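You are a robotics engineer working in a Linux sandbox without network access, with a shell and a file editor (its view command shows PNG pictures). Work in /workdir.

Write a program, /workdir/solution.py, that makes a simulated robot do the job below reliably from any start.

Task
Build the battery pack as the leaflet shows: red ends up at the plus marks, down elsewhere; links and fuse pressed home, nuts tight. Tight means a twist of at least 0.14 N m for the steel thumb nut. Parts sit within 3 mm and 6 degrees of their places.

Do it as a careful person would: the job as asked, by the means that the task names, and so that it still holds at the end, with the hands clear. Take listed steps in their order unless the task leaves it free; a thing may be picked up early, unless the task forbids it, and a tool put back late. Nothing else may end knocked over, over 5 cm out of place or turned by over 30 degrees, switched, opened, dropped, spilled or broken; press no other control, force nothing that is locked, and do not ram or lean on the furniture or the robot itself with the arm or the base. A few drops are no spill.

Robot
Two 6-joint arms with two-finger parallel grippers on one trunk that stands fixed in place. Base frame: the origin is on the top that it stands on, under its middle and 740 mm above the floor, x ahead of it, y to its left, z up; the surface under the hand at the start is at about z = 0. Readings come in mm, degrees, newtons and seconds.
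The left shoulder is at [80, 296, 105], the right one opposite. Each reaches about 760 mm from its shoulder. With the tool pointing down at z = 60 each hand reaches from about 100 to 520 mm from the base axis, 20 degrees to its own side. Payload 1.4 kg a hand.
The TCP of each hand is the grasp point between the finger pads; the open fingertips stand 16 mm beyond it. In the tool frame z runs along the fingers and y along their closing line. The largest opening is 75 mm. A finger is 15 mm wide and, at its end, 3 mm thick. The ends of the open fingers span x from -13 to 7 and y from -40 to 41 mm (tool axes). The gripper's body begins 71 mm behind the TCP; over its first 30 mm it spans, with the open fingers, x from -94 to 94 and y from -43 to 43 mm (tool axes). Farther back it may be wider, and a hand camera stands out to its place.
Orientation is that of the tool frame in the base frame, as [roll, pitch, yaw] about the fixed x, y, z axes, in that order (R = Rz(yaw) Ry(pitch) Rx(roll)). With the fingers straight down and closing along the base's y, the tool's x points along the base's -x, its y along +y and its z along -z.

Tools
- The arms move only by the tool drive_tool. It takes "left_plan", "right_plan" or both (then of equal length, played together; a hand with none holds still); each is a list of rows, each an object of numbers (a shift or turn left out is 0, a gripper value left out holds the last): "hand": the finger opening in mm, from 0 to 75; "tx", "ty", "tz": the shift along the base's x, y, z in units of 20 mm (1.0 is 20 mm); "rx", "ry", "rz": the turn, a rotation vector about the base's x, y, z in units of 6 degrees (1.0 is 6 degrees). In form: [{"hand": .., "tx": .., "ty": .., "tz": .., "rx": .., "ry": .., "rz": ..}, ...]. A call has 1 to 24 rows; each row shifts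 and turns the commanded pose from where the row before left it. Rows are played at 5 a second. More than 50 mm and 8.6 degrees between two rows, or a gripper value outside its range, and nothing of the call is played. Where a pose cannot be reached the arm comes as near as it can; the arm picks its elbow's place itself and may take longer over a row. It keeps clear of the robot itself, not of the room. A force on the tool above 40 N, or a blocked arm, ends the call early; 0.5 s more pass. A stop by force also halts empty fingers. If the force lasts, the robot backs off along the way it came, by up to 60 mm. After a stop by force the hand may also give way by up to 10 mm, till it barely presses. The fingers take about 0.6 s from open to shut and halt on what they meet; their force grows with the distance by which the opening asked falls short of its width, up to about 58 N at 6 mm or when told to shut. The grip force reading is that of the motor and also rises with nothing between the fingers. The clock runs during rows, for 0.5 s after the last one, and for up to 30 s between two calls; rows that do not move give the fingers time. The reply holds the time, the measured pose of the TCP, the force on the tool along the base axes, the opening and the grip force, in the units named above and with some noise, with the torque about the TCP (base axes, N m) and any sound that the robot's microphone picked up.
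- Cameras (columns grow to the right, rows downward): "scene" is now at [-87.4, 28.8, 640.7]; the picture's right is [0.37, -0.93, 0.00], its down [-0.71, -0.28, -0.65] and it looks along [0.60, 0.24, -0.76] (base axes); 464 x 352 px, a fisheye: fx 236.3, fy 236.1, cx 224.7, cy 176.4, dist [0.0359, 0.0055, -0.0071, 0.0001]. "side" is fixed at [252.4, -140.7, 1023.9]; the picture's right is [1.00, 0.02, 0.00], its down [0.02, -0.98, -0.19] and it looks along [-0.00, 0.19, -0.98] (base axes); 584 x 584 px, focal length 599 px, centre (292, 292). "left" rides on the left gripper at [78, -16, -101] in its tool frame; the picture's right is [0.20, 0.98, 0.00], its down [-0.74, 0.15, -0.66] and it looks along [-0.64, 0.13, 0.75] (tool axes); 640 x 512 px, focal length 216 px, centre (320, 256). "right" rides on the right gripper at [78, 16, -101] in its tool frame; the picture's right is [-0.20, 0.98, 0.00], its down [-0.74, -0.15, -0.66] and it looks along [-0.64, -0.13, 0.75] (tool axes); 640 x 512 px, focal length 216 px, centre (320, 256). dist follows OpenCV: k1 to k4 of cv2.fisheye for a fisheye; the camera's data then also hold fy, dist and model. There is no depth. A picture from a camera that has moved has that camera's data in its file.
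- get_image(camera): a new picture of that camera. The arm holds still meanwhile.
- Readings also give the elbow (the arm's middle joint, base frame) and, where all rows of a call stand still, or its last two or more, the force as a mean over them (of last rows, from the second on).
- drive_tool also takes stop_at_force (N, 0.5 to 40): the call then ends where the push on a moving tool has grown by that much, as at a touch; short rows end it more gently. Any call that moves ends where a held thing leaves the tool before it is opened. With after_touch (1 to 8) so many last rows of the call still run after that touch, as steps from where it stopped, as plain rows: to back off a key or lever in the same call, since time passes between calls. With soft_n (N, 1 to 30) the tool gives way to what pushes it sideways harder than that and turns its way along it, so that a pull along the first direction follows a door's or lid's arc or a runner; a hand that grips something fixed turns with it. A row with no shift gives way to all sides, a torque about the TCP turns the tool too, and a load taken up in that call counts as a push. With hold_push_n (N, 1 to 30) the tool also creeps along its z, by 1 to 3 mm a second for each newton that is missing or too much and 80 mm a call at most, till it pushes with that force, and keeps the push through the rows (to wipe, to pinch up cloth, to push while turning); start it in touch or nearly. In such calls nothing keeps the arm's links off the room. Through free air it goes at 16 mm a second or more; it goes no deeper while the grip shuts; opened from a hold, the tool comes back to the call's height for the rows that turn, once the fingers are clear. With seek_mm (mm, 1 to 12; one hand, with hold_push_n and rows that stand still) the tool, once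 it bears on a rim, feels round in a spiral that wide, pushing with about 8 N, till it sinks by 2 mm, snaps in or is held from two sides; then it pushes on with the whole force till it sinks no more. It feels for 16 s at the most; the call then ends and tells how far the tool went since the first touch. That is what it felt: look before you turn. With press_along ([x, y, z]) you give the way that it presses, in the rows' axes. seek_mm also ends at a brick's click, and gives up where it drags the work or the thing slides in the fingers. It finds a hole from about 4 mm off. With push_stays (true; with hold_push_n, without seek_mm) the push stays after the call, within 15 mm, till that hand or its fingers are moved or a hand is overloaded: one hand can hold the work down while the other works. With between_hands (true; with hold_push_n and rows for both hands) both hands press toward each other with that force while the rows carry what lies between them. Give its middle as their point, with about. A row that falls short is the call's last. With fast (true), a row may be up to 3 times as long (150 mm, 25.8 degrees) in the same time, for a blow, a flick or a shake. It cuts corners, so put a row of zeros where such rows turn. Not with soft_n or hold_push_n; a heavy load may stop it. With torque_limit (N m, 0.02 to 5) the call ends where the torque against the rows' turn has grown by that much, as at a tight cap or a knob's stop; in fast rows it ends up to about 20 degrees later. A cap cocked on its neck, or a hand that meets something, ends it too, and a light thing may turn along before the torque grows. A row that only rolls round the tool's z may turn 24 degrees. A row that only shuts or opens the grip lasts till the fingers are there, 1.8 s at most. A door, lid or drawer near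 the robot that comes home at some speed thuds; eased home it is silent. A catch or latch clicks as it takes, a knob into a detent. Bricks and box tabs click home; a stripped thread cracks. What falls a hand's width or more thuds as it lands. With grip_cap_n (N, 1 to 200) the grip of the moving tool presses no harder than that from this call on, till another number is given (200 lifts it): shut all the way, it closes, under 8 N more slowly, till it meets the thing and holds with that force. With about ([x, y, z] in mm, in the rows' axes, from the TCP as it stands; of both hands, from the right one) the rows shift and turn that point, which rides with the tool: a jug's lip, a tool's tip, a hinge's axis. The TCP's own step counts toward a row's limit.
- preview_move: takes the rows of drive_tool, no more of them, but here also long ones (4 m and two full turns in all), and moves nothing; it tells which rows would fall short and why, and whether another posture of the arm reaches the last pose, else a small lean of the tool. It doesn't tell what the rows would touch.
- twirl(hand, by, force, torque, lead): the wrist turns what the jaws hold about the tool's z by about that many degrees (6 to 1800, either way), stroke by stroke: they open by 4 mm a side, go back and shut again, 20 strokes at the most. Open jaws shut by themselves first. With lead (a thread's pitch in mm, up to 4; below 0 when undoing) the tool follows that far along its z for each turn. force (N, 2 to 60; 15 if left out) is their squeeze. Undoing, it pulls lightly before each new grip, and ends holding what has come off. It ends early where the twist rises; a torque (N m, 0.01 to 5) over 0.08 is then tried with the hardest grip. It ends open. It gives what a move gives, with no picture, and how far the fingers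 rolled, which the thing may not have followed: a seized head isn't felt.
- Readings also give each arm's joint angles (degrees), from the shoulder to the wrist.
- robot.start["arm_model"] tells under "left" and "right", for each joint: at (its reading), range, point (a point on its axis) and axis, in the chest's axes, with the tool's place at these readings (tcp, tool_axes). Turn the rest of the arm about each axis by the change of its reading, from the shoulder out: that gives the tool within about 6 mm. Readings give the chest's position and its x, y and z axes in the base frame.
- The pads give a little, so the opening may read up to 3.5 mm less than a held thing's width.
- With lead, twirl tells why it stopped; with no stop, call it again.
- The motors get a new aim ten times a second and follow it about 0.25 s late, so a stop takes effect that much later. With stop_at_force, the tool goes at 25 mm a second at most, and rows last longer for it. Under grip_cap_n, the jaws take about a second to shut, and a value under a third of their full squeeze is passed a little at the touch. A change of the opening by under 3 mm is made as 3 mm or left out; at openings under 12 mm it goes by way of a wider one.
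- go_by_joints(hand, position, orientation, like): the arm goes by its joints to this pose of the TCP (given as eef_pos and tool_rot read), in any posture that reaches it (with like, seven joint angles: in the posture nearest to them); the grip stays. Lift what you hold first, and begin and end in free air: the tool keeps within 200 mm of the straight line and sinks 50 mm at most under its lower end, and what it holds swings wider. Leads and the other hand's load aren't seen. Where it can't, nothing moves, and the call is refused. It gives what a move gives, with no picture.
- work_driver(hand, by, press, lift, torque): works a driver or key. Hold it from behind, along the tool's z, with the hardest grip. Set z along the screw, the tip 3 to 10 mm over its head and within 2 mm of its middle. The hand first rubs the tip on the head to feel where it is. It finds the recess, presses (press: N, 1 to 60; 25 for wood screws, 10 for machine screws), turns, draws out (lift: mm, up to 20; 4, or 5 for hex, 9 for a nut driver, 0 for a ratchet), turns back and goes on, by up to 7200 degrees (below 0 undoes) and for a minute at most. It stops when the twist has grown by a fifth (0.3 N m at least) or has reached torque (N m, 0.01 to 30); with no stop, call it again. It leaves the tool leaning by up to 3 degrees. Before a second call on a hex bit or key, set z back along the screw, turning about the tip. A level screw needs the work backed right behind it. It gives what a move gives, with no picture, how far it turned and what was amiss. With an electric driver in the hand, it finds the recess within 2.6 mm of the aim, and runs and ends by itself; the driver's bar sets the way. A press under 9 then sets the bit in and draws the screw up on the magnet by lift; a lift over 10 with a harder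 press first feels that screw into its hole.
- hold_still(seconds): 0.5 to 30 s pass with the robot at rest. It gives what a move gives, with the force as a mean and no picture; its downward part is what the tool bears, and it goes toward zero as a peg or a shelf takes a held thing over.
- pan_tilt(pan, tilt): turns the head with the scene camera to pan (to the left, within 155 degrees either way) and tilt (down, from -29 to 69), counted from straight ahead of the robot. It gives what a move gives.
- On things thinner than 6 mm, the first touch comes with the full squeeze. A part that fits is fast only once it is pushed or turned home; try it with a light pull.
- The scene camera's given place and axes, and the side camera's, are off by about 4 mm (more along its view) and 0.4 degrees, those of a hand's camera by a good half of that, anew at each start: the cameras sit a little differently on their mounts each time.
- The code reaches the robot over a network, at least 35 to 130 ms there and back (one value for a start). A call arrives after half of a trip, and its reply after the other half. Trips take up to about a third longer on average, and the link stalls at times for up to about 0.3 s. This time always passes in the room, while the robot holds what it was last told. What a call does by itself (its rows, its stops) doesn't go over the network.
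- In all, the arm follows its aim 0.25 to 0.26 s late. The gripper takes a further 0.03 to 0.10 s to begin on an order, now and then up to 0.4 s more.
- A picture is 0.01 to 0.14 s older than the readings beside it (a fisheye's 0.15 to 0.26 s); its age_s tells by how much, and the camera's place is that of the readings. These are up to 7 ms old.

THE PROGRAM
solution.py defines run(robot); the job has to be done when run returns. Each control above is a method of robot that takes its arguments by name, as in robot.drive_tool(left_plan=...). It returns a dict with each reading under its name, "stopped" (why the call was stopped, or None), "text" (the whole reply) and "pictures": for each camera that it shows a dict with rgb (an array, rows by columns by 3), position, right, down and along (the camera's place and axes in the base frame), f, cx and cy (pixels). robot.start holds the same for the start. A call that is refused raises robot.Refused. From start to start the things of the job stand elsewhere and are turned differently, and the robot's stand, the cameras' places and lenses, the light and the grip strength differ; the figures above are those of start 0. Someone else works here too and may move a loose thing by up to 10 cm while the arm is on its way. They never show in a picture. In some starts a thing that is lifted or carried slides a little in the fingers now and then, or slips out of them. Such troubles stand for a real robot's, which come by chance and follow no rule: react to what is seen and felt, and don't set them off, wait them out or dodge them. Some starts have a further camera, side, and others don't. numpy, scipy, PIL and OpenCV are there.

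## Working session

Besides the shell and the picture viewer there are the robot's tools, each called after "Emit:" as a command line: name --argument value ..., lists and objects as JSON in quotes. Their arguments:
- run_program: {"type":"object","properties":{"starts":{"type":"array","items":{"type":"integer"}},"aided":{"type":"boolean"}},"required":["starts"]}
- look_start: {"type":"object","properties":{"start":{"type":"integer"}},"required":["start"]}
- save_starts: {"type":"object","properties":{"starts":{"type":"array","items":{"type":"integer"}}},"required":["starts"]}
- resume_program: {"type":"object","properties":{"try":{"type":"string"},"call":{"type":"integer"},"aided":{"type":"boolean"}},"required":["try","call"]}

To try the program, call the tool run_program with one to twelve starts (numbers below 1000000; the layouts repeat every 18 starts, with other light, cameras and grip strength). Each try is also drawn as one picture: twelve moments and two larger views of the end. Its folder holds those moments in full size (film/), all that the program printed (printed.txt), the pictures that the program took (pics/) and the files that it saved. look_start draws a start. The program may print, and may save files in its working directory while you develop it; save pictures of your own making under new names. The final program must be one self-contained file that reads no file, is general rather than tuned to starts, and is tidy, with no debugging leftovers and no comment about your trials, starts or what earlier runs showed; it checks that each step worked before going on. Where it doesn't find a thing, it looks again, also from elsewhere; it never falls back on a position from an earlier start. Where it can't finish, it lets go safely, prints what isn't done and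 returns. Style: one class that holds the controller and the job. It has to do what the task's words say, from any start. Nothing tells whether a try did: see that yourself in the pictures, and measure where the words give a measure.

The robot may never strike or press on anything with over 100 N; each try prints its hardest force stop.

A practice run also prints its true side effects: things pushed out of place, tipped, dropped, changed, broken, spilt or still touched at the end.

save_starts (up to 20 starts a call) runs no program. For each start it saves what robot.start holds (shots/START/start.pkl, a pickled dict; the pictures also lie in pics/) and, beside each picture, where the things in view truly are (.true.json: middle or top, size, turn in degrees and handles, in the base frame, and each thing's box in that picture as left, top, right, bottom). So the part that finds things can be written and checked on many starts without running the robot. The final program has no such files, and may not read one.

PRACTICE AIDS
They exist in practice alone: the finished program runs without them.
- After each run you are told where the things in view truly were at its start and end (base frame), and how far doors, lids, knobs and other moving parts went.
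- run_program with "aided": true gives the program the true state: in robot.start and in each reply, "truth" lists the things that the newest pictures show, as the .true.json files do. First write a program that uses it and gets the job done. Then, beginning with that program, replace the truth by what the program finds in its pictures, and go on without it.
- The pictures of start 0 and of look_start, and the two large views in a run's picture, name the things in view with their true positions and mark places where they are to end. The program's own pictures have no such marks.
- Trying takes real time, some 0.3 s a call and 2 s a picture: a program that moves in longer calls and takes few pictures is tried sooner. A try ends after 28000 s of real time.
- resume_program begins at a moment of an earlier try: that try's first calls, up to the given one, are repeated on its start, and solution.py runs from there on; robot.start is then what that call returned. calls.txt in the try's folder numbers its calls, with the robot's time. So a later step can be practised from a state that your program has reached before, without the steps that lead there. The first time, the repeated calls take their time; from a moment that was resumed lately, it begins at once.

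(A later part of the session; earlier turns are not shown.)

```bash
cd /workdir && cat src/a_geom.py src/b_model.py src/b2_things.py
```

```text
"""Builds the battery pack of the leaflet with two arms and their hand cameras.

Lengths are in mm and angles in degrees; a pose is a 4 x 4 matrix. The "world" frame has
its origin on the table under the middle of the pack's base, with y along the pack.
"""
import contextlib
import functools
import heapq
import itertools
from types import SimpleNamespace

import cv2
import numpy as np
from scipy.spatial.transform import Rotation

HANDS = ("left", "right")
OTHER = {"left": "right", "right": "left"}
UP = np.array([0.0, 0.0, 1.0])


# ---------------------------------------------------------------- poses

def turn(vector):
    """Rotation matrix of a rotation vector in degrees."""
    return cv2.Rodrigues(np.radians(np.asarray(vector, float)))[0]


def angles(rotation):
    """Rotation vector, in degrees, of a rotation matrix."""
    return Rotation.from_matrix(rotation).as_rotvec(degrees=True)


def pose(at=(0, 0, 0), rotation=np.eye(3)):
    result = np.eye(4)
    result[:3, :3], result[:3, 3] = rotation, at
    return result


def spin(x=0.0, y=0.0, z=0.0):
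    return pose(rotation=turn([x, y, z]))


def shift(x=0.0, y=0.0, z=0.0):
    return pose((x, y, z))


inverse = np.linalg.inv


def apply(frame, points):
    """Points carried by a pose, or by each of a stack of poses."""
    offset = frame[:3, 3] if frame.ndim == 2 else frame[:, None, :3, 3]
    return np.asarray(points, float) @ np.swapaxes(frame[..., :3, :3], -1, -2) + offset


def unit(vectors):
    vectors = np.asarray(vectors, float)
    return vectors / np.maximum(np.linalg.norm(vectors, axis=-1, keepdims=True), 1e-9)


def axes(z, x):
    """Rotation with this z axis and an x axis as near to x as can be."""
    z = unit(z)
    x = unit(np.asarray(x, float) - z * np.dot(x, z))
    return np.column_stack([x, np.cross(z, x), z])


def twist(frame):
    """Shift and rotation vector of a pose, as six numbers."""
    return np.concatenate([frame[..., :3, 3], angles(frame[..., :3, :3])], -1)


def untwist(six):
    """The pose of a twist, or of each of a stack of twists."""
    return pose(six[:3], turn(six[3:])) if np.ndim(six) == 1 else np.array([untwist(row) for row in six])


def apart(first, second):
    """Distance and angle between two poses."""
    step = twist(inverse(first) @ second)
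    return np.linalg.norm(step[:3]), np.linalg.norm(step[3:])


def between(first, second, share):
    rotation = turn(share * angles(second[:3, :3] @ first[:3, :3].T)) @ first[:3, :3]
    return pose(first[:3, 3] + share * (second[:3, 3] - first[:3, 3]), rotation)


def moved(frame, step):
    """The pose shifted by a step given in the outer frame."""
    return pose(step) @ frame


def carry_cover(cover, frame):
    """The covariance of a twist, restated for a frame that rides at this pose."""
    back, lever = frame[:3, :3].T, np.radians(np.cross(np.eye(3), frame[:3, 3])).T
    slopes = np.block([[back, back @ lever], [0 * back, back]])
    return slopes @ cover @ slopes.T


def doubt(*spreads):
    """Covariance from standard deviations: one for the shifts and one for the turns, or all six."""
    return np.diag(np.square(np.repeat(spreads, 6 // len(spreads)), dtype=float))


def least_by(keys, values, count):
    """For each key below count, the least of its values."""
    least = np.full(count, np.inf)
    np.minimum.at(least, keys, values)
    return least


def cheapest(start, onward, patience):
    """Best-first search that tests a step only when its turn has come.

    onward(state) yields (cost, least cost still to come, key, test); the test returns the next
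    state or None. A state with the key None is a goal. The result is (cost, states) or None.
    """
    heap, reached, order = [(0.0, 0, 0.0, "start", lambda: start, [])], set(), itertools.count(1)
    while heap and patience > 0:
        _, _, spent, key, test, trail = heapq.heappop(heap)
        if key in reached:
            continue
        patience -= 1
        state = test()
        if state is None:
            continue
        if key is None:
            return spent, trail[1:] + [state]
        reached.add(key)
        for cost, rest, step_key, step_test in onward(state):
            heapq.heappush(heap, (spent + cost + rest, next(order), spent + cost, step_key, step_test, trail + [state]))
    return None


# ---------------------------------------------------------------- arm kinematics

UPPER_ARM, FOREARM, FOREARM_BEND, WRIST = 264.0, 252.2, 13.76, 73.9
WRIST_TO_TCP = np.array([43.6, 0.0, 167.0])
ARM_FOOT = {"left": np.array([60.0, 300.0, 105.0]), "right": np.array([60.0, -300.0, 105.0])}
MIRROR = {"left": -1, "right": 1}
JOINT_LOW = np.array([-110.0, -85, 8, -87, 14, -116])
JOINT_HIGH = np.array([110.0, 112, 168, 87, 166, 116])
JOINT_MIDDLE = np.array([20.0, 30, 80, 50, 90, 0])
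PARKED = np.array([-22.0, -32, 116, 66, 90, 0])


def about(axis, degrees):
    """Rotation matrices about one coordinate axis, for an array of angles."""
    c, s = np.cos(np.radians(degrees)), np.sin(np.radians(degrees))
    result = np.zeros(np.shape(degrees) + (3, 3))
    i, j = (axis + 1) % 3, (axis + 2) % 3
    result[..., axis, axis] = 1
    result[..., i, i], result[..., j, j], result[..., j, i], result[..., i, j] = c, c, s, -s
    return result


def chain(hand, q):
    """Tool pose, joint centres and joint axes for joint angles q (..., 6)."""
    q, side = np.asarray(q, float), MIRROR[hand]
    swing = about(2, side * q[..., 0])
    shoulder = ARM_FOOT[hand] + 20 * swing[..., 0]
    elbow = shoulder + UPPER_ARM * (swing @ about(1, q[..., 1]))[..., 2]
    fore = swing @ about(1, q[..., 1] + q[..., 2] - FOREARM_BEND)
    knuckle = elbow + FOREARM * fore[..., 2]
    pitched = swing @ about(1, q[..., 1] + q[..., 2] + q[..., 3])
    wrist = knuckle + WRIST * pitched[..., 2]
    rotation = pitched @ about(0, side * (q[..., 4] - 90)) @ about(2, side * q[..., 5])
    tool = np.zeros(q.shape[:-1] + (4, 4))
    tool[..., :3, :3], tool[..., :3, 3], tool[..., 3, 3] = rotation, wrist + rotation @ WRIST_TO_TCP, 1
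    centres = np.stack([0 * wrist + ARM_FOOT[hand], shoulder, elbow, knuckle, wrist, wrist], -2)
    lines = np.stack([side * swing[..., 2], swing[..., 1], swing[..., 1], swing[..., 1],
                      side * pitched[..., 0], side * rotation[..., 2]], -2)
    return tool, centres, lines


def joints_for(hand, tool):
    """Joint angles (..., 6) for tool poses, elbow up; NaN where the arm is too short."""
    side, rotation = MIRROR[hand], tool[..., :3, :3]
    wrist = tool[..., :3, 3] - rotation @ WRIST_TO_TCP - ARM_FOOT[hand]
    swing = np.degrees(np.arctan2(wrist[..., 1], wrist[..., 0]))
    local = about(2, -swing) @ rotation
    lean = -np.degrees(np.arcsin(np.clip(local[..., 1, 2], -1, 1)))
    pitch = np.degrees(np.arctan2(local[..., 0, 2], local[..., 2, 2])) % 360
    rest = about(0, -lean) @ about(1, -pitch) @ local
    roll = np.degrees(np.arctan2(rest[..., 1, 0], rest[..., 0, 0]))
    out = np.hypot(wrist[..., 0], wrist[..., 1]) - 20 - WRIST * np.sin(np.radians(pitch))
    rise = wrist[..., 2] - WRIST * np.cos(np.radians(pitch))
    cosine = (out ** 2 + rise ** 2 - UPPER_ARM ** 2 - FOREARM ** 2) / (2 * UPPER_ARM * FOREARM)
    bend = np.arccos(np.where(np.abs(cosine) <= 1, cosine, np.nan))
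    lift = np.degrees(np.arctan2(out, rise)
                      - np.arctan2(FOREARM * np.sin(bend), UPPER_ARM + FOREARM * np.cos(bend)))
    elbow = np.degrees(bend) + FOREARM_BEND
    return np.stack([side * swing, lift, elbow, pitch - lift - elbow, 90 + side * lean, side * roll], -1)


def joint_room(q):
    """Degrees that are left to the nearest joint limit, or till the hand meets its own upper arm."""
    room = np.array(np.nan_to_num(np.minimum(q - JOINT_LOW, JOINT_HIGH - q).min(-1), nan=-99.0))
    folded = (room > -9) & (q[..., 2] > 100)
    tool, centres, _ = chain("right", q[folded])
    shoulder, upper = centres[:, 1:2], centres[:, 2:3] - centres[:, 1:2]
    corners = apply(tool, [(90, 16, -112), (-80, 20, -72), (-80, -20, -72), (0, 0, -15)]) - shoulder
    share = np.clip((corners * upper).sum(2, keepdims=True) / UPPER_ARM ** 2, 0, 1)
    room[folded] = np.minimum(room[folded], (np.linalg.norm(corners - share * upper, axis=2).min(1) - 78) / 3)
    return room


# How the true arm departs from its readings. Each joint has an offset, a scale error and a sag
# under the hand's weight; the foot is shifted and tilted; the tool sits a little askew.
FLAW_SPREAD = np.array([3.0] * 6 + [0.7] * 6 + [0.3, 0.3, 0.3, 0.5, 0.5, 0.3]
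                       + [7, 7, 5, 1.3, 1.3, 0.3] + [1.5, 1.5, 1.5, 0.3, 0.3, 0.3])


def flaw_terms(hand, q):
    """What the offset, the scale error and the sag of each joint are multiplied by."""
    tool, centres, lines = chain(hand, q)
    weight = (tool @ [-35.0, 0, -100, 1])[..., None, :3]
    return np.stack([1 + 0 * q, (q - JOINT_MIDDLE) / 57, np.cross(lines, weight - centres)[..., 2] / 100], -2)


def joint_flaws(hand, q, flaws):
    return (flaw_terms(hand, q) * flaws[:18].reshape(3, 6)).sum(-2)


def foot_flaw(hand, flaws):
    return pose(ARM_FOOT[hand]) @ untwist(flaws[18:24]) @ pose(-ARM_FOOT[hand])


def flawed_chain(hand, q, flaws):
    """Like chain, but where the arm truly is when it reads q."""
    tool, centres, lines = chain(hand, q + joint_flaws(hand, q, flaws))
    foot = foot_flaw(hand, flaws)
    return foot @ tool @ untwist(flaws[24:]), apply(foot, centres), lines @ foot[:3, :3].T


def flaw_slopes(hand, q, flaws):
    """True tool poses for postures (n, 6), and their twists per unit of each flaw."""
    tool, centres, lines = flawed_chain(hand, q, flaws)
    at, rotation, every = tool[:, None, :3, 3], tool[:, :3, :3], np.tile(np.eye(3), (len(q), 1, 1))

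    def swung(ways, pivots):
        return np.concatenate([np.radians(np.cross(ways, at - pivots)) @ rotation, ways @ rotation], -1)

    joints = (flaw_terms(hand, q)[..., None] * swung(lines, centres)[:, None]).reshape(len(q), 18, 6)
    slopes = [joints, np.concatenate([rotation, 0 * rotation], -1), swung(every, ARM_FOOT[hand]),
              np.tile(np.eye(6), (len(q), 1, 1))]
    return tool, np.concatenate(slopes, 1).transpose(0, 2, 1)


def fit_flaws(hand, sightings, flaws):
    """The flaws that best explain sightings (posture, true tool pose, weight), and their covariance."""
    q, seen, weights = (np.array(column) for column in zip(*sightings))
    for _ in range(3):
        tool, slopes = flaw_slopes(hand, q, flaws)
        miss = twist(inverse(tool) @ seen)
        trust = weights / (1 + np.einsum("ni,nij,nj->n", miss, weights, miss) / 60)[:, None, None] ** 0.5
        weighted = (trust @ slopes).reshape(-1, len(flaws)).T
        known = np.diag(FLAW_SPREAD ** -2) + weighted @ slopes.reshape(-1, len(flaws))
        flaws = flaws + np.linalg.solve(known, weighted @ miss.ravel() - flaws / FLAW_SPREAD ** 2)
    return flaws, inverse(known)


# ---------------------------------------------------------------- shapes of things

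PAINT = {"mat": (62, 95, 128), "plate": (125, 128, 126), "black": (24, 23, 22), "pit": (10, 9, 9),
         "shade": (52, 54, 50), "white": (222, 218, 204), "mark": (205, 200, 200), "rail": (180, 174, 165),
         "red": (185, 38, 30), "cell": (45, 128, 168), "orange": (205, 98, 24), "green": (10, 90, 42),
         "yellow": (195, 165, 20), "fuse": (22, 88, 195), "steel": (170, 166, 155), "fins": (85, 82, 84),
         "hand": (30, 29, 28), "paper": (205, 198, 185)}
PALETTE = np.array(list(PAINT.values()), float)
CODE = {name: k for k, name in enumerate(PAINT)}


def box(x, y, z, paint, corner=0.0, edges=True):
    """A block; each of x, y, z is a range, or one number for a range about zero."""
    spans = np.array([(-s, s) if np.isscalar(s) else s for s in (x, y, z)], float)
    return SimpleNamespace(low=spans[:, 0], high=spans[:, 1], round=False, paint=paint,
                           corner=corner, edges=edges)


def rod(x, y, radius, z, paint, edges=True):
    solid = box((x - radius, x + radius), (y - radius, y + radius), z, paint, edges=edges)
    solid.round = True
    return solid


def spot(x, y, radius, z, paint):
    """A round mark or hole on a top face."""
    return rod(x, y, radius, (z, z + 0.02), paint)


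def patch(x, y, z, paint):
    """A square mark or slot on a top face."""
    return box(x, y, (z, z + 0.02), paint)


def outline(solid, step):
    """Points on the edges of a solid and the edges' directions there."""
    low, high = solid.low, solid.high
    flat = high[2] - low[2] < 0.1
    points, along = [], []
    if solid.round:
        radius = (high[0] - low[0]) / 2
        a = np.linspace(0, 2 * np.pi, max(12, int(2 * np.pi * radius / step)), endpoint=False)
        for z in (high[2],) if flat else (low[2], high[2]):
            points.append(np.c_[low[0] + radius * (1 + np.cos(a)), low[1] + radius * (1 + np.sin(a)), 0 * a + z])
            along.append(np.c_[-np.sin(a), np.cos(a), 0 * a])
        return np.vstack(points), np.vstack(along)
    for axis in range(2 if flat or solid.corner > 1 else 3):
        trim = solid.corner + 0.8
        length = high[axis] - low[axis] - 2 * trim
        if length < 0:
            continue
        count = int(length / max(step, length / 45)) + 1
        i, j = (axis + 1) % 3, (axis + 2) % 3
        for u, v in itertools.product((low[i], high[i]), (low[j], high[j])):
            line = np.zeros((count, 3))
            line[:, axis], line[:, i], line[:, j] = low[axis] + trim + length * (np.arange(count) + 0.5) / count, u, v
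            if not flat or line[0, 2] == high[2]:
                points.append(line)
                along.append(np.tile(np.eye(3)[axis], (count, 1)))
    return np.vstack(points + [np.zeros((0, 3))]), np.vstack(along + [np.zeros((0, 3))])


def shape(solids, step=2.0):
    """Solids packed into arrays, with the points of their edges."""
    low, high = np.array([s.low for s in solids]), np.array([s.high for s in solids])
    drawn = [(k, *outline(s, step)) for k, s in enumerate(solids) if s.edges]
    drawn.append((0, np.zeros((0, 3)), np.zeros((0, 3))))
    return SimpleNamespace(
        solids=solids, low=low, high=high, step=step, round=np.array([s.round for s in solids]),
        paint=np.array([CODE[s.paint] for s in solids]), bulky=high[:, 2] - low[:, 2] > 0.1,
        least=low.min(0), most=high.max(0), owner=np.concatenate([np.full(len(p), k) for k, p, _ in drawn]),
        points=np.vstack([p for _, p, _ in drawn]), along=np.vstack([a for _, _, a in drawn]))


def distance_to(form, points):
    """Signed distance from points, in the shape's frame, to the shape."""
    low, high, is_round = form.low[form.bulky], form.high[form.bulky], form.round[form.bulky]
    offset = np.abs(points[:, None] - (low + high) / 2)
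    gap = offset - (high - low) / 2
    if is_round.any():
        gap[:, is_round, 0] = np.hypot(offset[:, is_round, 0], offset[:, is_round, 1]) - (high - low)[is_round, 0] / 2
        gap[:, is_round, 1] = -1e3
    outside = np.maximum(gap, 0)
    return (np.sqrt(np.einsum("ijk,ijk->ij", outside, outside)) + np.minimum(gap.max(2), 0)).min(1)


def trace(bodies, origin, rays):
    """First hit of each ray among (shape, pose) bodies: its range, paint and body."""
    reach, paint, which = np.full(len(rays), 1e5), np.zeros(len(rays), int), np.full(len(rays), -1)
    for number, (form, frame) in enumerate(bodies):
        start = (origin - frame[:3, 3]) @ frame[:3, :3]
        way = rays @ frame[:3, :3] + 1e-12
        a, b = (form.least - start) / way, (form.most - start) / way
        enter, leave = np.minimum(a, b).max(1), np.maximum(a, b).min(1)
        near = np.flatnonzero((enter <= leave) & (leave > 0) & (enter < reach))
        if not len(near):
            continue
        way = way[near]
        spans = []
        for axis in range(3):
            a = (form.low[:, axis] - start[axis]) / way[:, axis, None]
            b = (form.high[:, axis] - start[axis]) / way[:, axis, None]
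            spans.append((np.minimum(a, b), np.maximum(a, b)))
        enter, leave = np.maximum(spans[0][0], spans[1][0]), np.minimum(spans[0][1], spans[1][1])
        if form.round.any():
            low, high = form.low[form.round, :2], form.high[form.round, :2]
            centre, flat = (low + high) / 2 - start[:2], (way[:, :2] ** 2).sum(1)[:, None]
            middle = way[:, :2] @ centre.T / flat
            half = middle ** 2 - ((centre ** 2).sum(1) - (high - low)[:, 0] ** 2 / 4) / flat
            half = np.where(half > 0, np.sqrt(np.abs(half)), -1.0)
            enter[:, form.round], leave[:, form.round] = middle - half, middle + half
        enter, leave = np.maximum(enter, spans[2][0]), np.minimum(leave, spans[2][1])
        enter[(enter > leave) | (enter < 1)] = 1e6
        first = enter.argmin(1)
        hit = enter[np.arange(len(near)), first]
        closer = hit < reach[near]
        near = near[closer]
        reach[near], paint[near], which[near] = hit[closer], form.paint[first[closer]], number
    return reach, paint, which


def clearance(centres, radii, bodies, far=16.0):
    """Least gap between each set of balls (sets, balls, 3) and the bodies; far at the most."""
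    gaps = np.full(len(centres), far)
    low, high = centres - (radii[:, None] + far), centres + (radii[:, None] + far)
    set_low, set_high = low.min(1), high.max(1)
    for form, frame in bodies:
        middle = apply(frame, (form.least + form.most) / 2)
        half = np.abs(frame[:3, :3]) @ (form.most - form.least) / 2
        sets = np.flatnonzero(((set_low < middle + half) & (set_high > middle - half)).all(1) & (gaps > -20))
        if len(sets):
            row, ball = np.nonzero(((low[sets] < middle + half) & (high[sets] > middle - half)).all(2))
            local = (centres[sets[row], ball] - frame[:3, 3]) @ frame[:3, :3]
            np.minimum.at(gaps, sets[row], distance_to(form, local) - radii[ball])
    return gaps


def ball_gaps(centres, radii, others, other_radii):
    """Least gap between each set of balls (sets, balls, 3) and one other set."""
    gaps = np.empty(len(centres))
    for k, balls in enumerate(centres):
        squares = (balls ** 2).sum(1)[:, None] + (others ** 2).sum(1) - 2 * balls @ others.T
        gaps[k] = (np.sqrt(np.abs(squares)) - radii[:, None] - other_radii).min()
    return gaps



# ---------------------------------------------------------------- the workplace and the parts

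SEATS = [(x, y) for x in (18, -18) for y in (42, 14, -14, -42)]
ROWS, STUDS = (42, 14, -14, -42), (72, -72)
PLATE_TOP, BASE_TOP, SEAT_FLOOR, SHOULDER, STUD_TOP = 10.0, 27.0, 17.2, 74.0, 104.5
MARK_X, FUSE_Y = 34.5, -38.0
PLUS_LAYOUT = [(x > 0) == (y in (14, -42)) for x, y in SEATS]


def base_shape(plus):
    """The pack's base in its fixture, with a red or white mark beside each seat."""
    return shape(
        [box(42, 85, (PLATE_TOP, BASE_TOP), "black", 5)] + [spot(x, y, 9.4, BASE_TOP, "pit") for x, y in SEATS]
        + [spot(np.sign(x) * MARK_X, y, 5.4, BASE_TOP, "red" if red else "mark") for (x, y), red in zip(SEATS, plus)]
        + [box(sorted((s * 43.2, s * 50.6)), 50.6, (PLATE_TOP, 20), "rail", 1) for s in (-1, 1)]
        + [box(24.8, sorted((s * 86.1, s * 93.6)), (PLATE_TOP, 20), "rail", 1) for s in (-1, 1)], 3)


FIXTURE = [
    shape([box((-129.6, 109.4), 269.5, (6.9, 9.9), "plate", 6), box((-129, 109), 269, (0, 7), "shade", edges=False)], 5),
    shape([box((-102.1, 82.1), (162.8, 247.2), (PLATE_TOP, 22), "black", 4)], 4),
    shape([box((-93, -71), (y - 7, y + 7), (PLATE_TOP, 18), "black", 1) for y in (-130, -168, -206, -244)]
          + [box((-2, 10), (-245, -219), (PLATE_TOP, 18), "black", 1)], 2.5)]
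FITTINGS = [
    shape([solid for y in STUDS for solid in (rod(0, y, 5.2, (BASE_TOP, SHOULDER), "steel", False),
                                              rod(0, y, 2.5, (SHOULDER, STUD_TOP), "steel", False))]),
    shape([rod(x, y, 2, (PLATE_TOP, 16), "steel", False) for x in (24, -20) for y in (-136, -176)]),
    shape([box(x, (y - 2.8, y + 2.8), (PLATE_TOP, 17.9), "black", edges=False)
           for x in ((63.5, 96.5), (-116, -68)) for y in (-49.2, 49.2)])]
TABLE = shape([box((-400, 400), (-900, 595), (-30, 0), "mat", edges=False)])
ROOM = [shape([box((52, 420), (268, 600), (335, 520), "paper", edges=False)]),
        shape([box((390, 420), 900, (0, 900), "paper", edges=False)]),
        shape([box((-90, 60), (-565, -372), (0, 35), "yellow", edges=False)]),
        shape([box((-330, 400), (-900, -610), (0, 70), "green", edges=False)])]
LEAFLET = shape([box((0, 6), 215, (0, 320), "paper", edges=False)])
STAND = shape([rod(0, 0, 52, (0, 30), "hand", False), rod(0, 0, 34, (30, 700), "hand", False)]
              + [box((24, 96), (y - 105, y + 105), (0, 22), "hand", edges=False) for y in (-300, 300)]
              + [rod(60, y, 42, (22, 90), "hand", False) for y in (-300, 300)])

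SHAPES = {
    "cell": shape([rod(0, 0, 9, (0, 56), "cell"), rod(0, 0, 9, (56, 63.5), "red"),
                   rod(0, 0, 4, (63.5, 65), "steel", False)], 2),
    "holder": shape([box(29.9, 82, (0.2, 8), "white", 3)] + [spot(x, y, 9.5, 8, "shade") for x, y in SEATS]
                    + [spot(0, y, 2.9, 8, "shade") for y in STUDS]
                    + [patch(5.2, (y - 3.2, y + 3.2), 8, "shade") for y in ROWS], 2.5),
    "link": shape([box(23.6, 6.2, (0.3, 9.7), "orange", 0.5), box(4.8, 2.9, (-7.9, 0.4), "orange")], 1.5),
    "spacer": shape([rod(0, 0, 5.5, (0, 14), "black")], 1.2),
    "board": shape([box(20, 82, (0, 1.6), "green", 1), box(4, (FUSE_Y - 10, FUSE_Y + 10), (1.6, 9.6), "black"),
                    box((-1.5, 13.7), (41.6, 50.6), (1.6, 10.3), "yellow"),
                    box(12.6, 14.6, (1.6, 13.6), "fins", edges=False)], 2),
    "nut": shape([rod(0, 0, 9.4, (5, 14), "steel"), rod(0, 0, 6, (0, 5), "steel"), spot(0, 0, 2.3, 14, "black")], 1.2),
    "fuse": shape([box(9.2, 2.7, (0, 11.1), "fuse"), box(2.3, 2.15, (-7.2, 0), "fuse"),
                   box(8.2, 0.5, (-7, 0), "steel", edges=False)], 1)}
# How a kind goes into its place: from what height it comes straight down, at what height above its
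# place it meets the rim, the push that seats it, and how far the tool may lean meanwhile.
FITS = {kind: SimpleNamespace(rise=rise, entry=entry, push=push, lean=lean) for kind, rise, entry, push, lean in (
    ("cell", 72, 10, 25, 62), ("holder", 40, 31.5, 25, 45), ("link", 28, 8, 30, 62), ("spacer", 32, 23.5, 12, 62),
    ("board", 24, 9.5, 12, 45), ("nut", 24, 8, 6, 6), ("fuse", 24, 7.2, 30, 62))}
NEEDED = {"cell": 8, "holder": 1, "link": 4, "spacer": 2, "board": 1, "nut": 2, "fuse": 1}


# ---------------------------------------------------------------- the gripper

TIP, FINGER_FRONT, OPEN = 16.0, 7.0, 74.0


def finger_back(z):
    return np.interp(z, [-58, -50, -36, -18, -5, 8, 13, 16], [-94, -75, -52, -34, -22.5, -10.8, -7, -3])


def finger_thickness(z):
    return np.interp(z, [-55, -30, -12, 16], [22, 15, 7.6, 2.8])


@functools.lru_cache(maxsize=None)
def gripper_shape(width):
    """The gripper as a camera sees it, a little oversize."""
    solids = [box((-94, 8), 45, (-100, -64), "hand", edges=False), rod(-44, 0, 31, (-200, -100), "hand", False)]
    levels = [-64, -52, -40, -29, -19, -10, -3, 3, 8, 12, 16.5]
    for low, high in zip(levels, levels[1:]):
        for side in (-1, 1):
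            span = sorted((side * (width / 2 + 0.2), side * (width / 2 + finger_thickness(low) + 0.5)))
            solids.append(box((finger_back(low), FINGER_FRONT + 0.5), span, (low, high), "hand", edges=False))
    return shape(solids)


@functools.lru_cache(maxsize=None)
def gripper_balls(hand, width):
    """Balls that fill the gripper and its camera: centres in the tool frame, and radii."""
    balls, z = [], TIP - 1.6
    while z > -62:
        radius = finger_thickness(z) / 2
        back, front = finger_back(z) + 1.2 * radius, FINGER_FRONT - radius
        for x in np.linspace(back, front, int((front - back) / (1.7 * radius)) + 2):
            balls += [(x, side * (width / 2 + radius), z, radius + 0.04 * (TIP - 2 - z)) for side in (-1, 1)]
        z -= 1.6 * radius
    balls += [(x, y, -82, 23) for x in (-78, -54, -31, -8) for y in (-29, 0, 29)]
    balls += [(-44, 0, z, 36) for z in (-115, -145, -175)] + [(x, (x + 44) / 8 * MIRROR[hand], -120, 13) for x in (0, 20, 40, 60)]
    balls += [(-90, y, -57, 6.5) for y in np.linspace(-1, 1, 9) * max(42, width / 2 + 16)] + [(86, y * MIRROR[hand], -112, 20) for y in (5, 27)]
    balls = np.array(balls)
    return balls[:, :3], balls[:, 3]


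ARM_RADII = np.array([42.0] * 6 + [50] + [40] * 5 + [44, 40, 38, 42, 38, 40, 38])


def arm_balls(centres, lines):
    """Centres of balls along the links of an arm; see ARM_RADII. The forearm and the wrist are cranked."""
    shoulder, elbow, knuckle, wrist = (centres[..., k, None, :] for k in (1, 2, 3, 4))
    shares, hinge = np.arange(6)[:, None] / 6, lines[..., 2, None, :]
    crank, outward = np.cross(unit(knuckle - elbow), hinge), np.cross(unit(wrist - knuckle), hinge)
    forearm = elbow + shares * (knuckle - elbow) + np.array([0, 44, 38, 28, 18, 9])[:, None] * crank
    return np.concatenate([shoulder + shares * (elbow - shoulder), forearm, knuckle, (knuckle + wrist) / 2, wrist,
                           wrist + 56 * outward, wrist + 76 * outward, (knuckle + wrist) / 2 + 48 * outward,
                           knuckle + 22 * outward], -2)
```

```bash
cd /workdir && cat src/d_grips.py src/e1_motion.py
```

```text
# ---------------------------------------------------------------- ways to hold parts and to put them down

# Each hold: the axis along which the fingers close, the middle and half size of the zone that they
# pinch, and how much it is disliked.
HOLDS = {"cell": [((0, 1, 0), (0, 0, z), (3, 9, 9.5), cost) for z, cost in ((10, 0), (32, 0.2), (53, 0))],
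         "holder": [((1, 0, 0), (0, 0, 4), (30, 8, 4), 0)],
         "link": [((1, 0, 0), (0, 0, 5), (23.8, 6, 4.7), 0), ((0, 1, 0), (0, 0, 5), (6, 6.4, 4.7), 0)]
         + [((0, 0, side), (15, 0, 5), (6, 6, 5), 0.6) for side in (-1, 1)],
         "spacer": [((0, 1, 0), (0, 0, 9), (2.5, 5.5, 5), 0)],
         "board": [((1, 0, 0), (0, 0, 8), (12.6, 8, 5), 0), ((0, 1, 0), (0, 0, 8), (8, 14.6, 5), 1)],
         "nut": [((0, 1, 0), (0, 0, 9.5), (3, 9.5, 4.5), 0)],
         "fuse": [((1, 0, 0), (0, 0, 6), (9.3, 2.7, 5), 0), ((0, 1, 0), (0, 0, 6), (6, 2.7, 5), 0)]
         + [((0, 0, side), (0, 0, 2), (5, 2.2, 9.2), 1) for side in (-1, 1)]}
GRIP_ANGLES = [angle for angle in range(0, 360, 5) if angle % 10 == 0 or 30 < angle % 90 < 60]
LOWEST_TIP = {"board": 4.0, "spacer": 3.5, "nut": 4.0}
# How a kind may be put down, and by how many degrees it may still lean when it is let go.
RELAY_RESTS = {"cell": [(SIDEWAYS, 0), (UPRIGHT, 0)], "link": [(SIDEWAYS, 20)], "fuse": [(SIDEWAYS, 0)],
               "nut": [(UPRIGHT, 20), (SIDEWAYS, 20)], "spacer": [(UPRIGHT, 20)]}
PAD = np.array([(x, 0, z) for z in np.arange(-9.5, TIP) for x in np.arange(5.5, finger_back(z), -1)])
PAD_MIDDLE = np.array([0.0, 0.0, 6.0])
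PICK_GAP, RELEASE_GAP, HOVER, RELAY_COST = 9.0, 6.0, 32.0, 3.0


@functools.lru_cache(maxsize=None)
def symmetries(kind):
    turns = [spin(z=angle) for angle in range(0, 360, 15 if SHAPES[kind].round.all() else 180 + 180 * (kind == "board"))]
    return np.array(turns + [shift(z=14) @ UPSIDE_DOWN @ each for each in turns if kind == "spacer"])


@functools.lru_cache(maxsize=None)
def grips(kind):
    """The ways to grip a kind: the tool's pose in the part's frame, the width and a cost."""
    form, found = SHAPES[kind], []
    balls, radii = gripper_balls("left", 0)
    tips = balls[:, 2] > -25
    for (closing, middle, half, cost), angle in itertools.product(HOLDS[kind], GRIP_ANGLES):
        across = np.abs(closing) < 1
        for side in (1, -1) if kind == "board" else (1,):
            way = turn(np.multiply(closing, angle)) @ (-UP if across[2] else np.eye(3)[1])
            rotation = axes(way, np.cross(np.multiply(closing, side), way))
            at = middle - rotation @ PAD_MIDDLE
            for down in np.vstack([np.eye(3)[across], -np.eye(3)[across]]):
                floor = -LOWEST_TIP.get(kind, 1.3) if down[2] < 0 else (form.points @ down).max() - 1.3
                if down @ way > 0.45:
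                    at = at - down * max(0, ((at + balls[tips] @ rotation.T) @ down + radii[tips]).max() - floor)
            tool, width = pose(at, rotation), 2 * abs(np.dot(closing, half))
            share = (np.abs(apply(tool, PAD) - middle) <= half).all(1).sum() / np.prod(2 * np.array(half)[across])
            jaws, sizes = gripper_balls("left", round(width + RELEASE_GAP))
            if share > 0.3 and clearance(apply(tool, jaws)[None], sizes, [(form, np.eye(4))])[0] > 0:
                found.append(SimpleNamespace(tool=tool, width=width, cost=cost + 0.5 / share, middle=np.array(middle, float)))
    return found


def squared_up(kind, frame):
    """A round part's pose, rolled about its own axis so that its x axis is level."""
    if not SHAPES[kind].round.all():
        return frame
    return pose(frame[:3, 3], axes(frame[:3, 2], np.cross(UP, frame[:3, 2]) if abs(frame[2, 2]) < 0.99 else (1, 0, 0)))


def lower_end(form, frame):
    """The middle of the side of a shape that faces down at this pose, in the shape's frame."""
    return middle_of(form) - frame[2, :3] * (form.most - form.least) / 2


@functools.lru_cache(maxsize=None)
def relay_poses(kind):
    """Poses in which a part may be put down in order to grip it anew.

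    A part that is let go leaning falls into the pose that "falls" names.
    """
    form, plate, frames, falls = SHAPES[kind], FIXTURE[0], [], []
    fixed = [(other, np.eye(4)) for other in [base_shape(PLUS_LAYOUT)] + FIXTURE[1:] + FITTINGS]
    spots = grid((165, 12), (330, 23), 0) - (75, 0, 0)
    for rest, lean in RELAY_RESTS.get(kind, [(UPRIGHT, 0)]):
        for heading in range(0, 360, 20):
            flat, leaning = (spin(z=heading) @ spin(x=angle) @ rest @ pose(-middle_of(form)) for angle in (0, lean))
            flat, leaning = (moved(frame, (0, 0, -apply(frame, form.points)[:, 2].min())) for frame in (flat, leaning))
            if heading == 0 or not (form.round.all() and rest is UPRIGHT):
                points = spots[:, None] + apply(flat, form.points[::len(form.points) // 40])
                off = (np.abs(points - middle_of(plate)) - (plate.most - plate.least) / 2)[..., :2].max(2)
                lifts = np.where(off.max(1) < -10, PLATE_TOP, 0)[:, None] * UP
                free = clearance(points + lifts[:, None], np.zeros(points.shape[1]), fixed) > 12
                places = (spots + lifts)[free & ((off.max(1) < -10) | (off.min(1) > 14))]
                indices = list(range(len(frames), len(frames) + len(places)))
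                frames, falls = frames + [moved(flat, at) for at in places], falls + indices
            if lean:
                frames, falls = frames + [moved(leaning, at) for at in places], falls + indices
    return SimpleNamespace(frames=np.array(frames), falls=np.array(falls))


def floor_gap(tools):
    """How far the corners of the gripper's body and its camera stay above the plate and the mat."""
    gaps = []
    for *centre, radius in ((-90, -42, -57, 6.5), (-90, 42, -57, 6.5), (86, -27, -112, 23), (86, 27, -112, 23)):
        points = (tools @ [*centre, 1])[:, :3]
        gaps.append(np.minimum(points[:, 2], distance_to(FIXTURE[0], points)) - radius)
    return np.min(gaps, axis=0)


class Setback(Exception):
    """A step did not go as planned; the part is looked for and tried anew."""


class Lost(Setback):
    """A part is not where it was thought to be."""

    def __init__(self, part, reason):
        super().__init__(reason)
        self.part = part


class PackBuilder:
    """Drives both arms, keeps a model of the table and builds the pack."""

    def __init__(self, robot):
        self.robot = robot
        self.random = np.random.default_rng(1)
        self.world = shift(320)
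        self.arms = {hand: SimpleNamespace(
            flaws=np.zeros(len(FLAW_SPREAD)), flaw_cover=np.diag(FLAW_SPREAD ** 2), sightings=[], nudge=None,
            gains=[], part=None) for hand in HANDS}
        self.note(robot.start)
        for hand, arm in self.arms.items():
            arm.given_mount = inverse(arm.read) @ camera_frame(robot.start["pictures"][hand])
            arm.mount = arm.given_mount
        self.plus = PLUS_LAYOUT
        self.base = base_shape(self.plus)
        self.leaflet = shift(145) @ spin(y=14)
        self.parts, self.views, self.relays, self.surveyed = [], [], {}, False

    # ------------------------------------------------------------ where the arms are

    def note(self, reply):
        """Takes the readings from a reply of the robot."""
        self.reply = reply
        for hand, arm in self.arms.items():
            rotation = Rotation.from_euler("xyz", reply[hand + "_tool_rot"], degrees=True).as_matrix()
            arm.read, arm.width = pose(reply[hand + "_eef_pos"], rotation), reply[hand + "_width"]
            arm.q = joints_for(hand, arm.read)
        return reply

    def nudge(self, hand, q):
        """What the last picture showed beyond the model of the arm; it fades as the arm moves on."""
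        if self.arms[hand].nudge is None:
            return np.eye(4)
        there, miss = self.arms[hand].nudge
        return untwist(miss * np.exp(-np.sum((q - there) ** 2) / 35 ** 2))

    def tool(self, hand):
        """The true pose of the tool in the world."""
        arm = self.arms[hand]
        return inverse(self.world) @ flawed_chain(hand, arm.q, arm.flaws)[0] @ self.nudge(hand, arm.q)

    def postures(self, hand, tools):
        """The joint readings at which the model of the arm has these tool poses."""
        flaws = self.arms[hand].flaws
        true = joints_for(hand, inverse(foot_flaw(hand, flaws)) @ self.world @ tools @ inverse(untwist(flaws[24:])))
        return true - joint_flaws(hand, true - joint_flaws(hand, true - flaws[:6], flaws), flaws)

    def posture(self, hand, tool):
        q = self.postures(hand, tool)
        if joint_room(q) < -1.5:
            raise Setback("the %s hand does not reach there" % hand)
        return self.postures(hand, tool @ inverse(self.nudge(hand, q)))

    # ------------------------------------------------------------ what is in the way

    def landmarks(self):
        return [(form, np.eye(4)) for form in [self.base] + FIXTURE]

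    def scenery(self):
        fixed = [(form, np.eye(4)) for form in [TABLE] + FITTINGS + ROOM]
        return fixed + [(LEAFLET, self.leaflet), (STAND, inverse(self.world))]

    def resting(self, but=None):
        """The parts that no hand holds."""
        return [(part.form, part.frame) for part in self.parts if part is not but and part.hand is None]

    def obstacles(self, but=None):
        unseen = [] if self.surveyed else [(shape([box((-300, 200), 420, (0, 78), "mat", edges=False)]), np.eye(4))]
        return self.landmarks() + self.scenery() + self.resting(but) + unseen

    def balls(self, hand, q, width, load=None):
        """Balls that fill the arm at postures (n, 6), with a load of (shape, pose in the tool)."""
        tool, centres, lines = flawed_chain(hand, q, self.arms[hand].flaws)
        local, radii = gripper_balls(hand, round(width))
        if load is not None:
            points = load[0].points[::len(load[0].points) // 60 + 1]
            local, radii = np.vstack([local, apply(load[1], points)]), np.r_[radii, np.full(len(points), 1.5)]
        points = np.concatenate([apply(tool, local), arm_balls(centres, lines)[:, 2:]], 1)
        return apply(inverse(self.world), points), np.r_[radii, ARM_RADII[2:]]

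    def load(self, hand):
        part = self.arms[hand].part
        return None if part is None else (part.form, part.in_hand)

    def gaps(self, hand, q, width, bodies):
        """Clearance of the arm with its load, at postures (n, 6), from the bodies and the other arm."""
        other = self.arms[OTHER[hand]]
        centres, radii = self.balls(hand, q, width, self.load(hand))
        theirs, their_radii = self.balls(OTHER[hand], other.q[None], other.width, self.load(OTHER[hand]))
        gaps = clearance(centres, radii, bodies)
        near = ball_gaps(centres[:, ::6], radii[::6], theirs[0, ::3], their_radii[::3]) < 130
        gaps[near] = np.minimum(gaps[near], ball_gaps(centres[near], radii, theirs[0], their_radii))
        return gaps

    # ------------------------------------------------------------ moving

    def drive(self, hand, rows, **options):
        """Plays rows with one hand; returns why the robot stopped them, if it did."""
        return self.note(self.robot.drive_tool(**{hand + "_plan": rows}, **options))["stopped"]

    def rows_through(self, hand, postures, pace):
        """Rows that lead through these postures by at most pace mm each."""
        rows, last = [], self.arms[hand].read
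        for goal in chain(hand, np.array(postures))[0]:
            step = np.r_[goal[:3, 3] - last[:3, 3], angles(goal[:3, :3] @ last[:3, :3].T)]
            count = int(max(np.linalg.norm(step[:3]) / pace, np.linalg.norm(step[3:]) / min(8, pace / 2))) + 1
            rows += [dict(zip(("tx", "ty", "tz", "rx", "ry", "rz"), (step / count / np.repeat([20, 6], 3)).tolist()))
                     for _ in range(count)]
            last = goal
        return rows

    def follow(self, hand, postures, pace, width=None, **options):
        rows = self.rows_through(hand, postures, pace)
        if width is not None:
            rows[0]["hand"] = float(width)
        for first in range(0, len(rows), 24):
            stopped = self.drive(hand, rows[first:first + 24], **options)
            if stopped:
                return stopped
        return None

    def steps(self, hand, start, goal, pace):
        """Postures on the straight line of the joints, about pace mm apart."""
        tools = chain(hand, np.linspace(start, goal, 7))[0]
        moves = twist(inverse(tools[:-1]) @ tools[1:])
        length = 6 * max(np.linalg.norm(moves[:, :3], axis=1).max(), 4 * np.linalg.norm(moves[:, 3:], axis=1).max())
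        return np.linspace(start, goal, int(length / pace) + 2)[1:]

    def route(self, hand, goal, width):
        """Postures to pass on a way to the goal that keeps clear of everything."""
        start, bodies = self.arms[hand].q, self.obstacles()
        ends = np.array([start, goal])
        end_gaps, end_places = self.gaps(hand, ends, width, bodies), chain(hand, ends)[0][:, :3, 3]

        def clear(q):
            away = np.linalg.norm(chain(hand, q)[0][:, None, :3, 3] - end_places, axis=2)
            needed = np.minimum(margin, (end_gaps - 1.5 + margin * away / 110).min(1))
            return (self.gaps(hand, q, width, bodies) >= needed) & (joint_room(q) >= min(1, joint_room(ends).min() - 0.5))

        def length(a, b):
            return np.linalg.norm((a - b) * (1, 1, 0.8, 0.6, 0.6, 0.4), axis=-1)

        def onward(here):
            for k, node in enumerate(nodes):
                yield (length(here, node) + 3, 1.5 * length(node, goal), k or None,
                       lambda node=node: node if clear(self.steps(hand, here, node, 9)).all() else None)

        middle = (start + goal) / 2
        lifts = [(0, -lift, bend * lift, tip * lift, 0, 0) for lift in (7, 15, 28) for bend, tip in ((0, 0), (-0.8, 1))]
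        above = [joints_for(hand, moved(chain(hand, ends)[0], height * UP)) for height in (25, 60, 110)]
        for margin in (13, 9, 5):
            if clear(self.steps(hand, start, goal, 9)).all():
                return [goal]
            scatter = self.random.normal(size=(100, 6)) * (22, 20, 20, 25, 20, 25)
            nodes = np.vstack([q + lifts for q in (start, middle, goal)] + above + [
                PARKED, middle - (0, 20, 10, 0, 0, 0) + scatter[:60], start + scatter[60:80] / 2, goal + scatter[80:] / 2])
            nodes = nodes[joint_room(nodes) > 1]
            nodes = np.vstack([goal, nodes[clear(nodes)]])
            found = cheapest(start, onward, 300)
            if found is not None:
                return found[1]
        raise Setback("no clear way for the %s hand" % hand)

    def travel(self, hand, goal, width=None):
        """Takes the arm through free air to a posture, slowly where that is tight, setting the opening on the way."""
        arm = self.arms[hand]
        if width is None and np.abs(goal - arm.q).max() < 1:
            return
        for stride in (3, 1):
            widest, path = max(arm.width, width or 0), []
            stops = [arm.q] + self.route(hand, goal, widest)
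            for start, end in zip(stops, stops[1:]):
                steps = self.steps(hand, start, end, 12)
                tight = self.gaps(hand, steps, widest, self.obstacles()) < 12
                path += [*steps[tight | (np.arange(len(steps))[::-1] % stride == 0)], end]
            stopped = self.follow(hand, path, 45, width)
            if not stopped and np.abs(goal - arm.q).max() < 5:
                return
        raise Setback("the %s hand did not get through: %s" % (hand, stopped))

    def slide(self, hand, tool, pace=10, **options):
        """Moves the tool along a straight line; returns why it was stopped, if it was."""
        start = self.tool(hand)
        count = int(apart(start, tool)[0] / 25) + 1
        path = [self.posture(hand, between(start, tool, (k + 1) / count)) for k in range(count)]
        return self.follow(hand, path, pace, **options)

    def settle(self, hand, tool, across=0.5, along=1.0, point=(0, 0, TIP)):
        """Nudges the tool, against the friction of the joints, till a point of it is this near across and in height."""
        for _ in range(6):
            now = self.tool(hand)
            miss = apply(now, point) - apply(tool, point)
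            if np.hypot(*miss[:2]) < across and abs(miss[2]) < along and apart(now, tool)[1] < 0.4 + across / 2:
                return None
            stopped = self.slide(hand, between(now, tool, 1 if np.linalg.norm(miss) > 2.5 else 0.65))
            if stopped:
                return stopped
        return None

    def park(self, hand):
        if np.abs(self.arms[hand].q - PARKED).max() > 4:
            self.travel(hand, PARKED)
```

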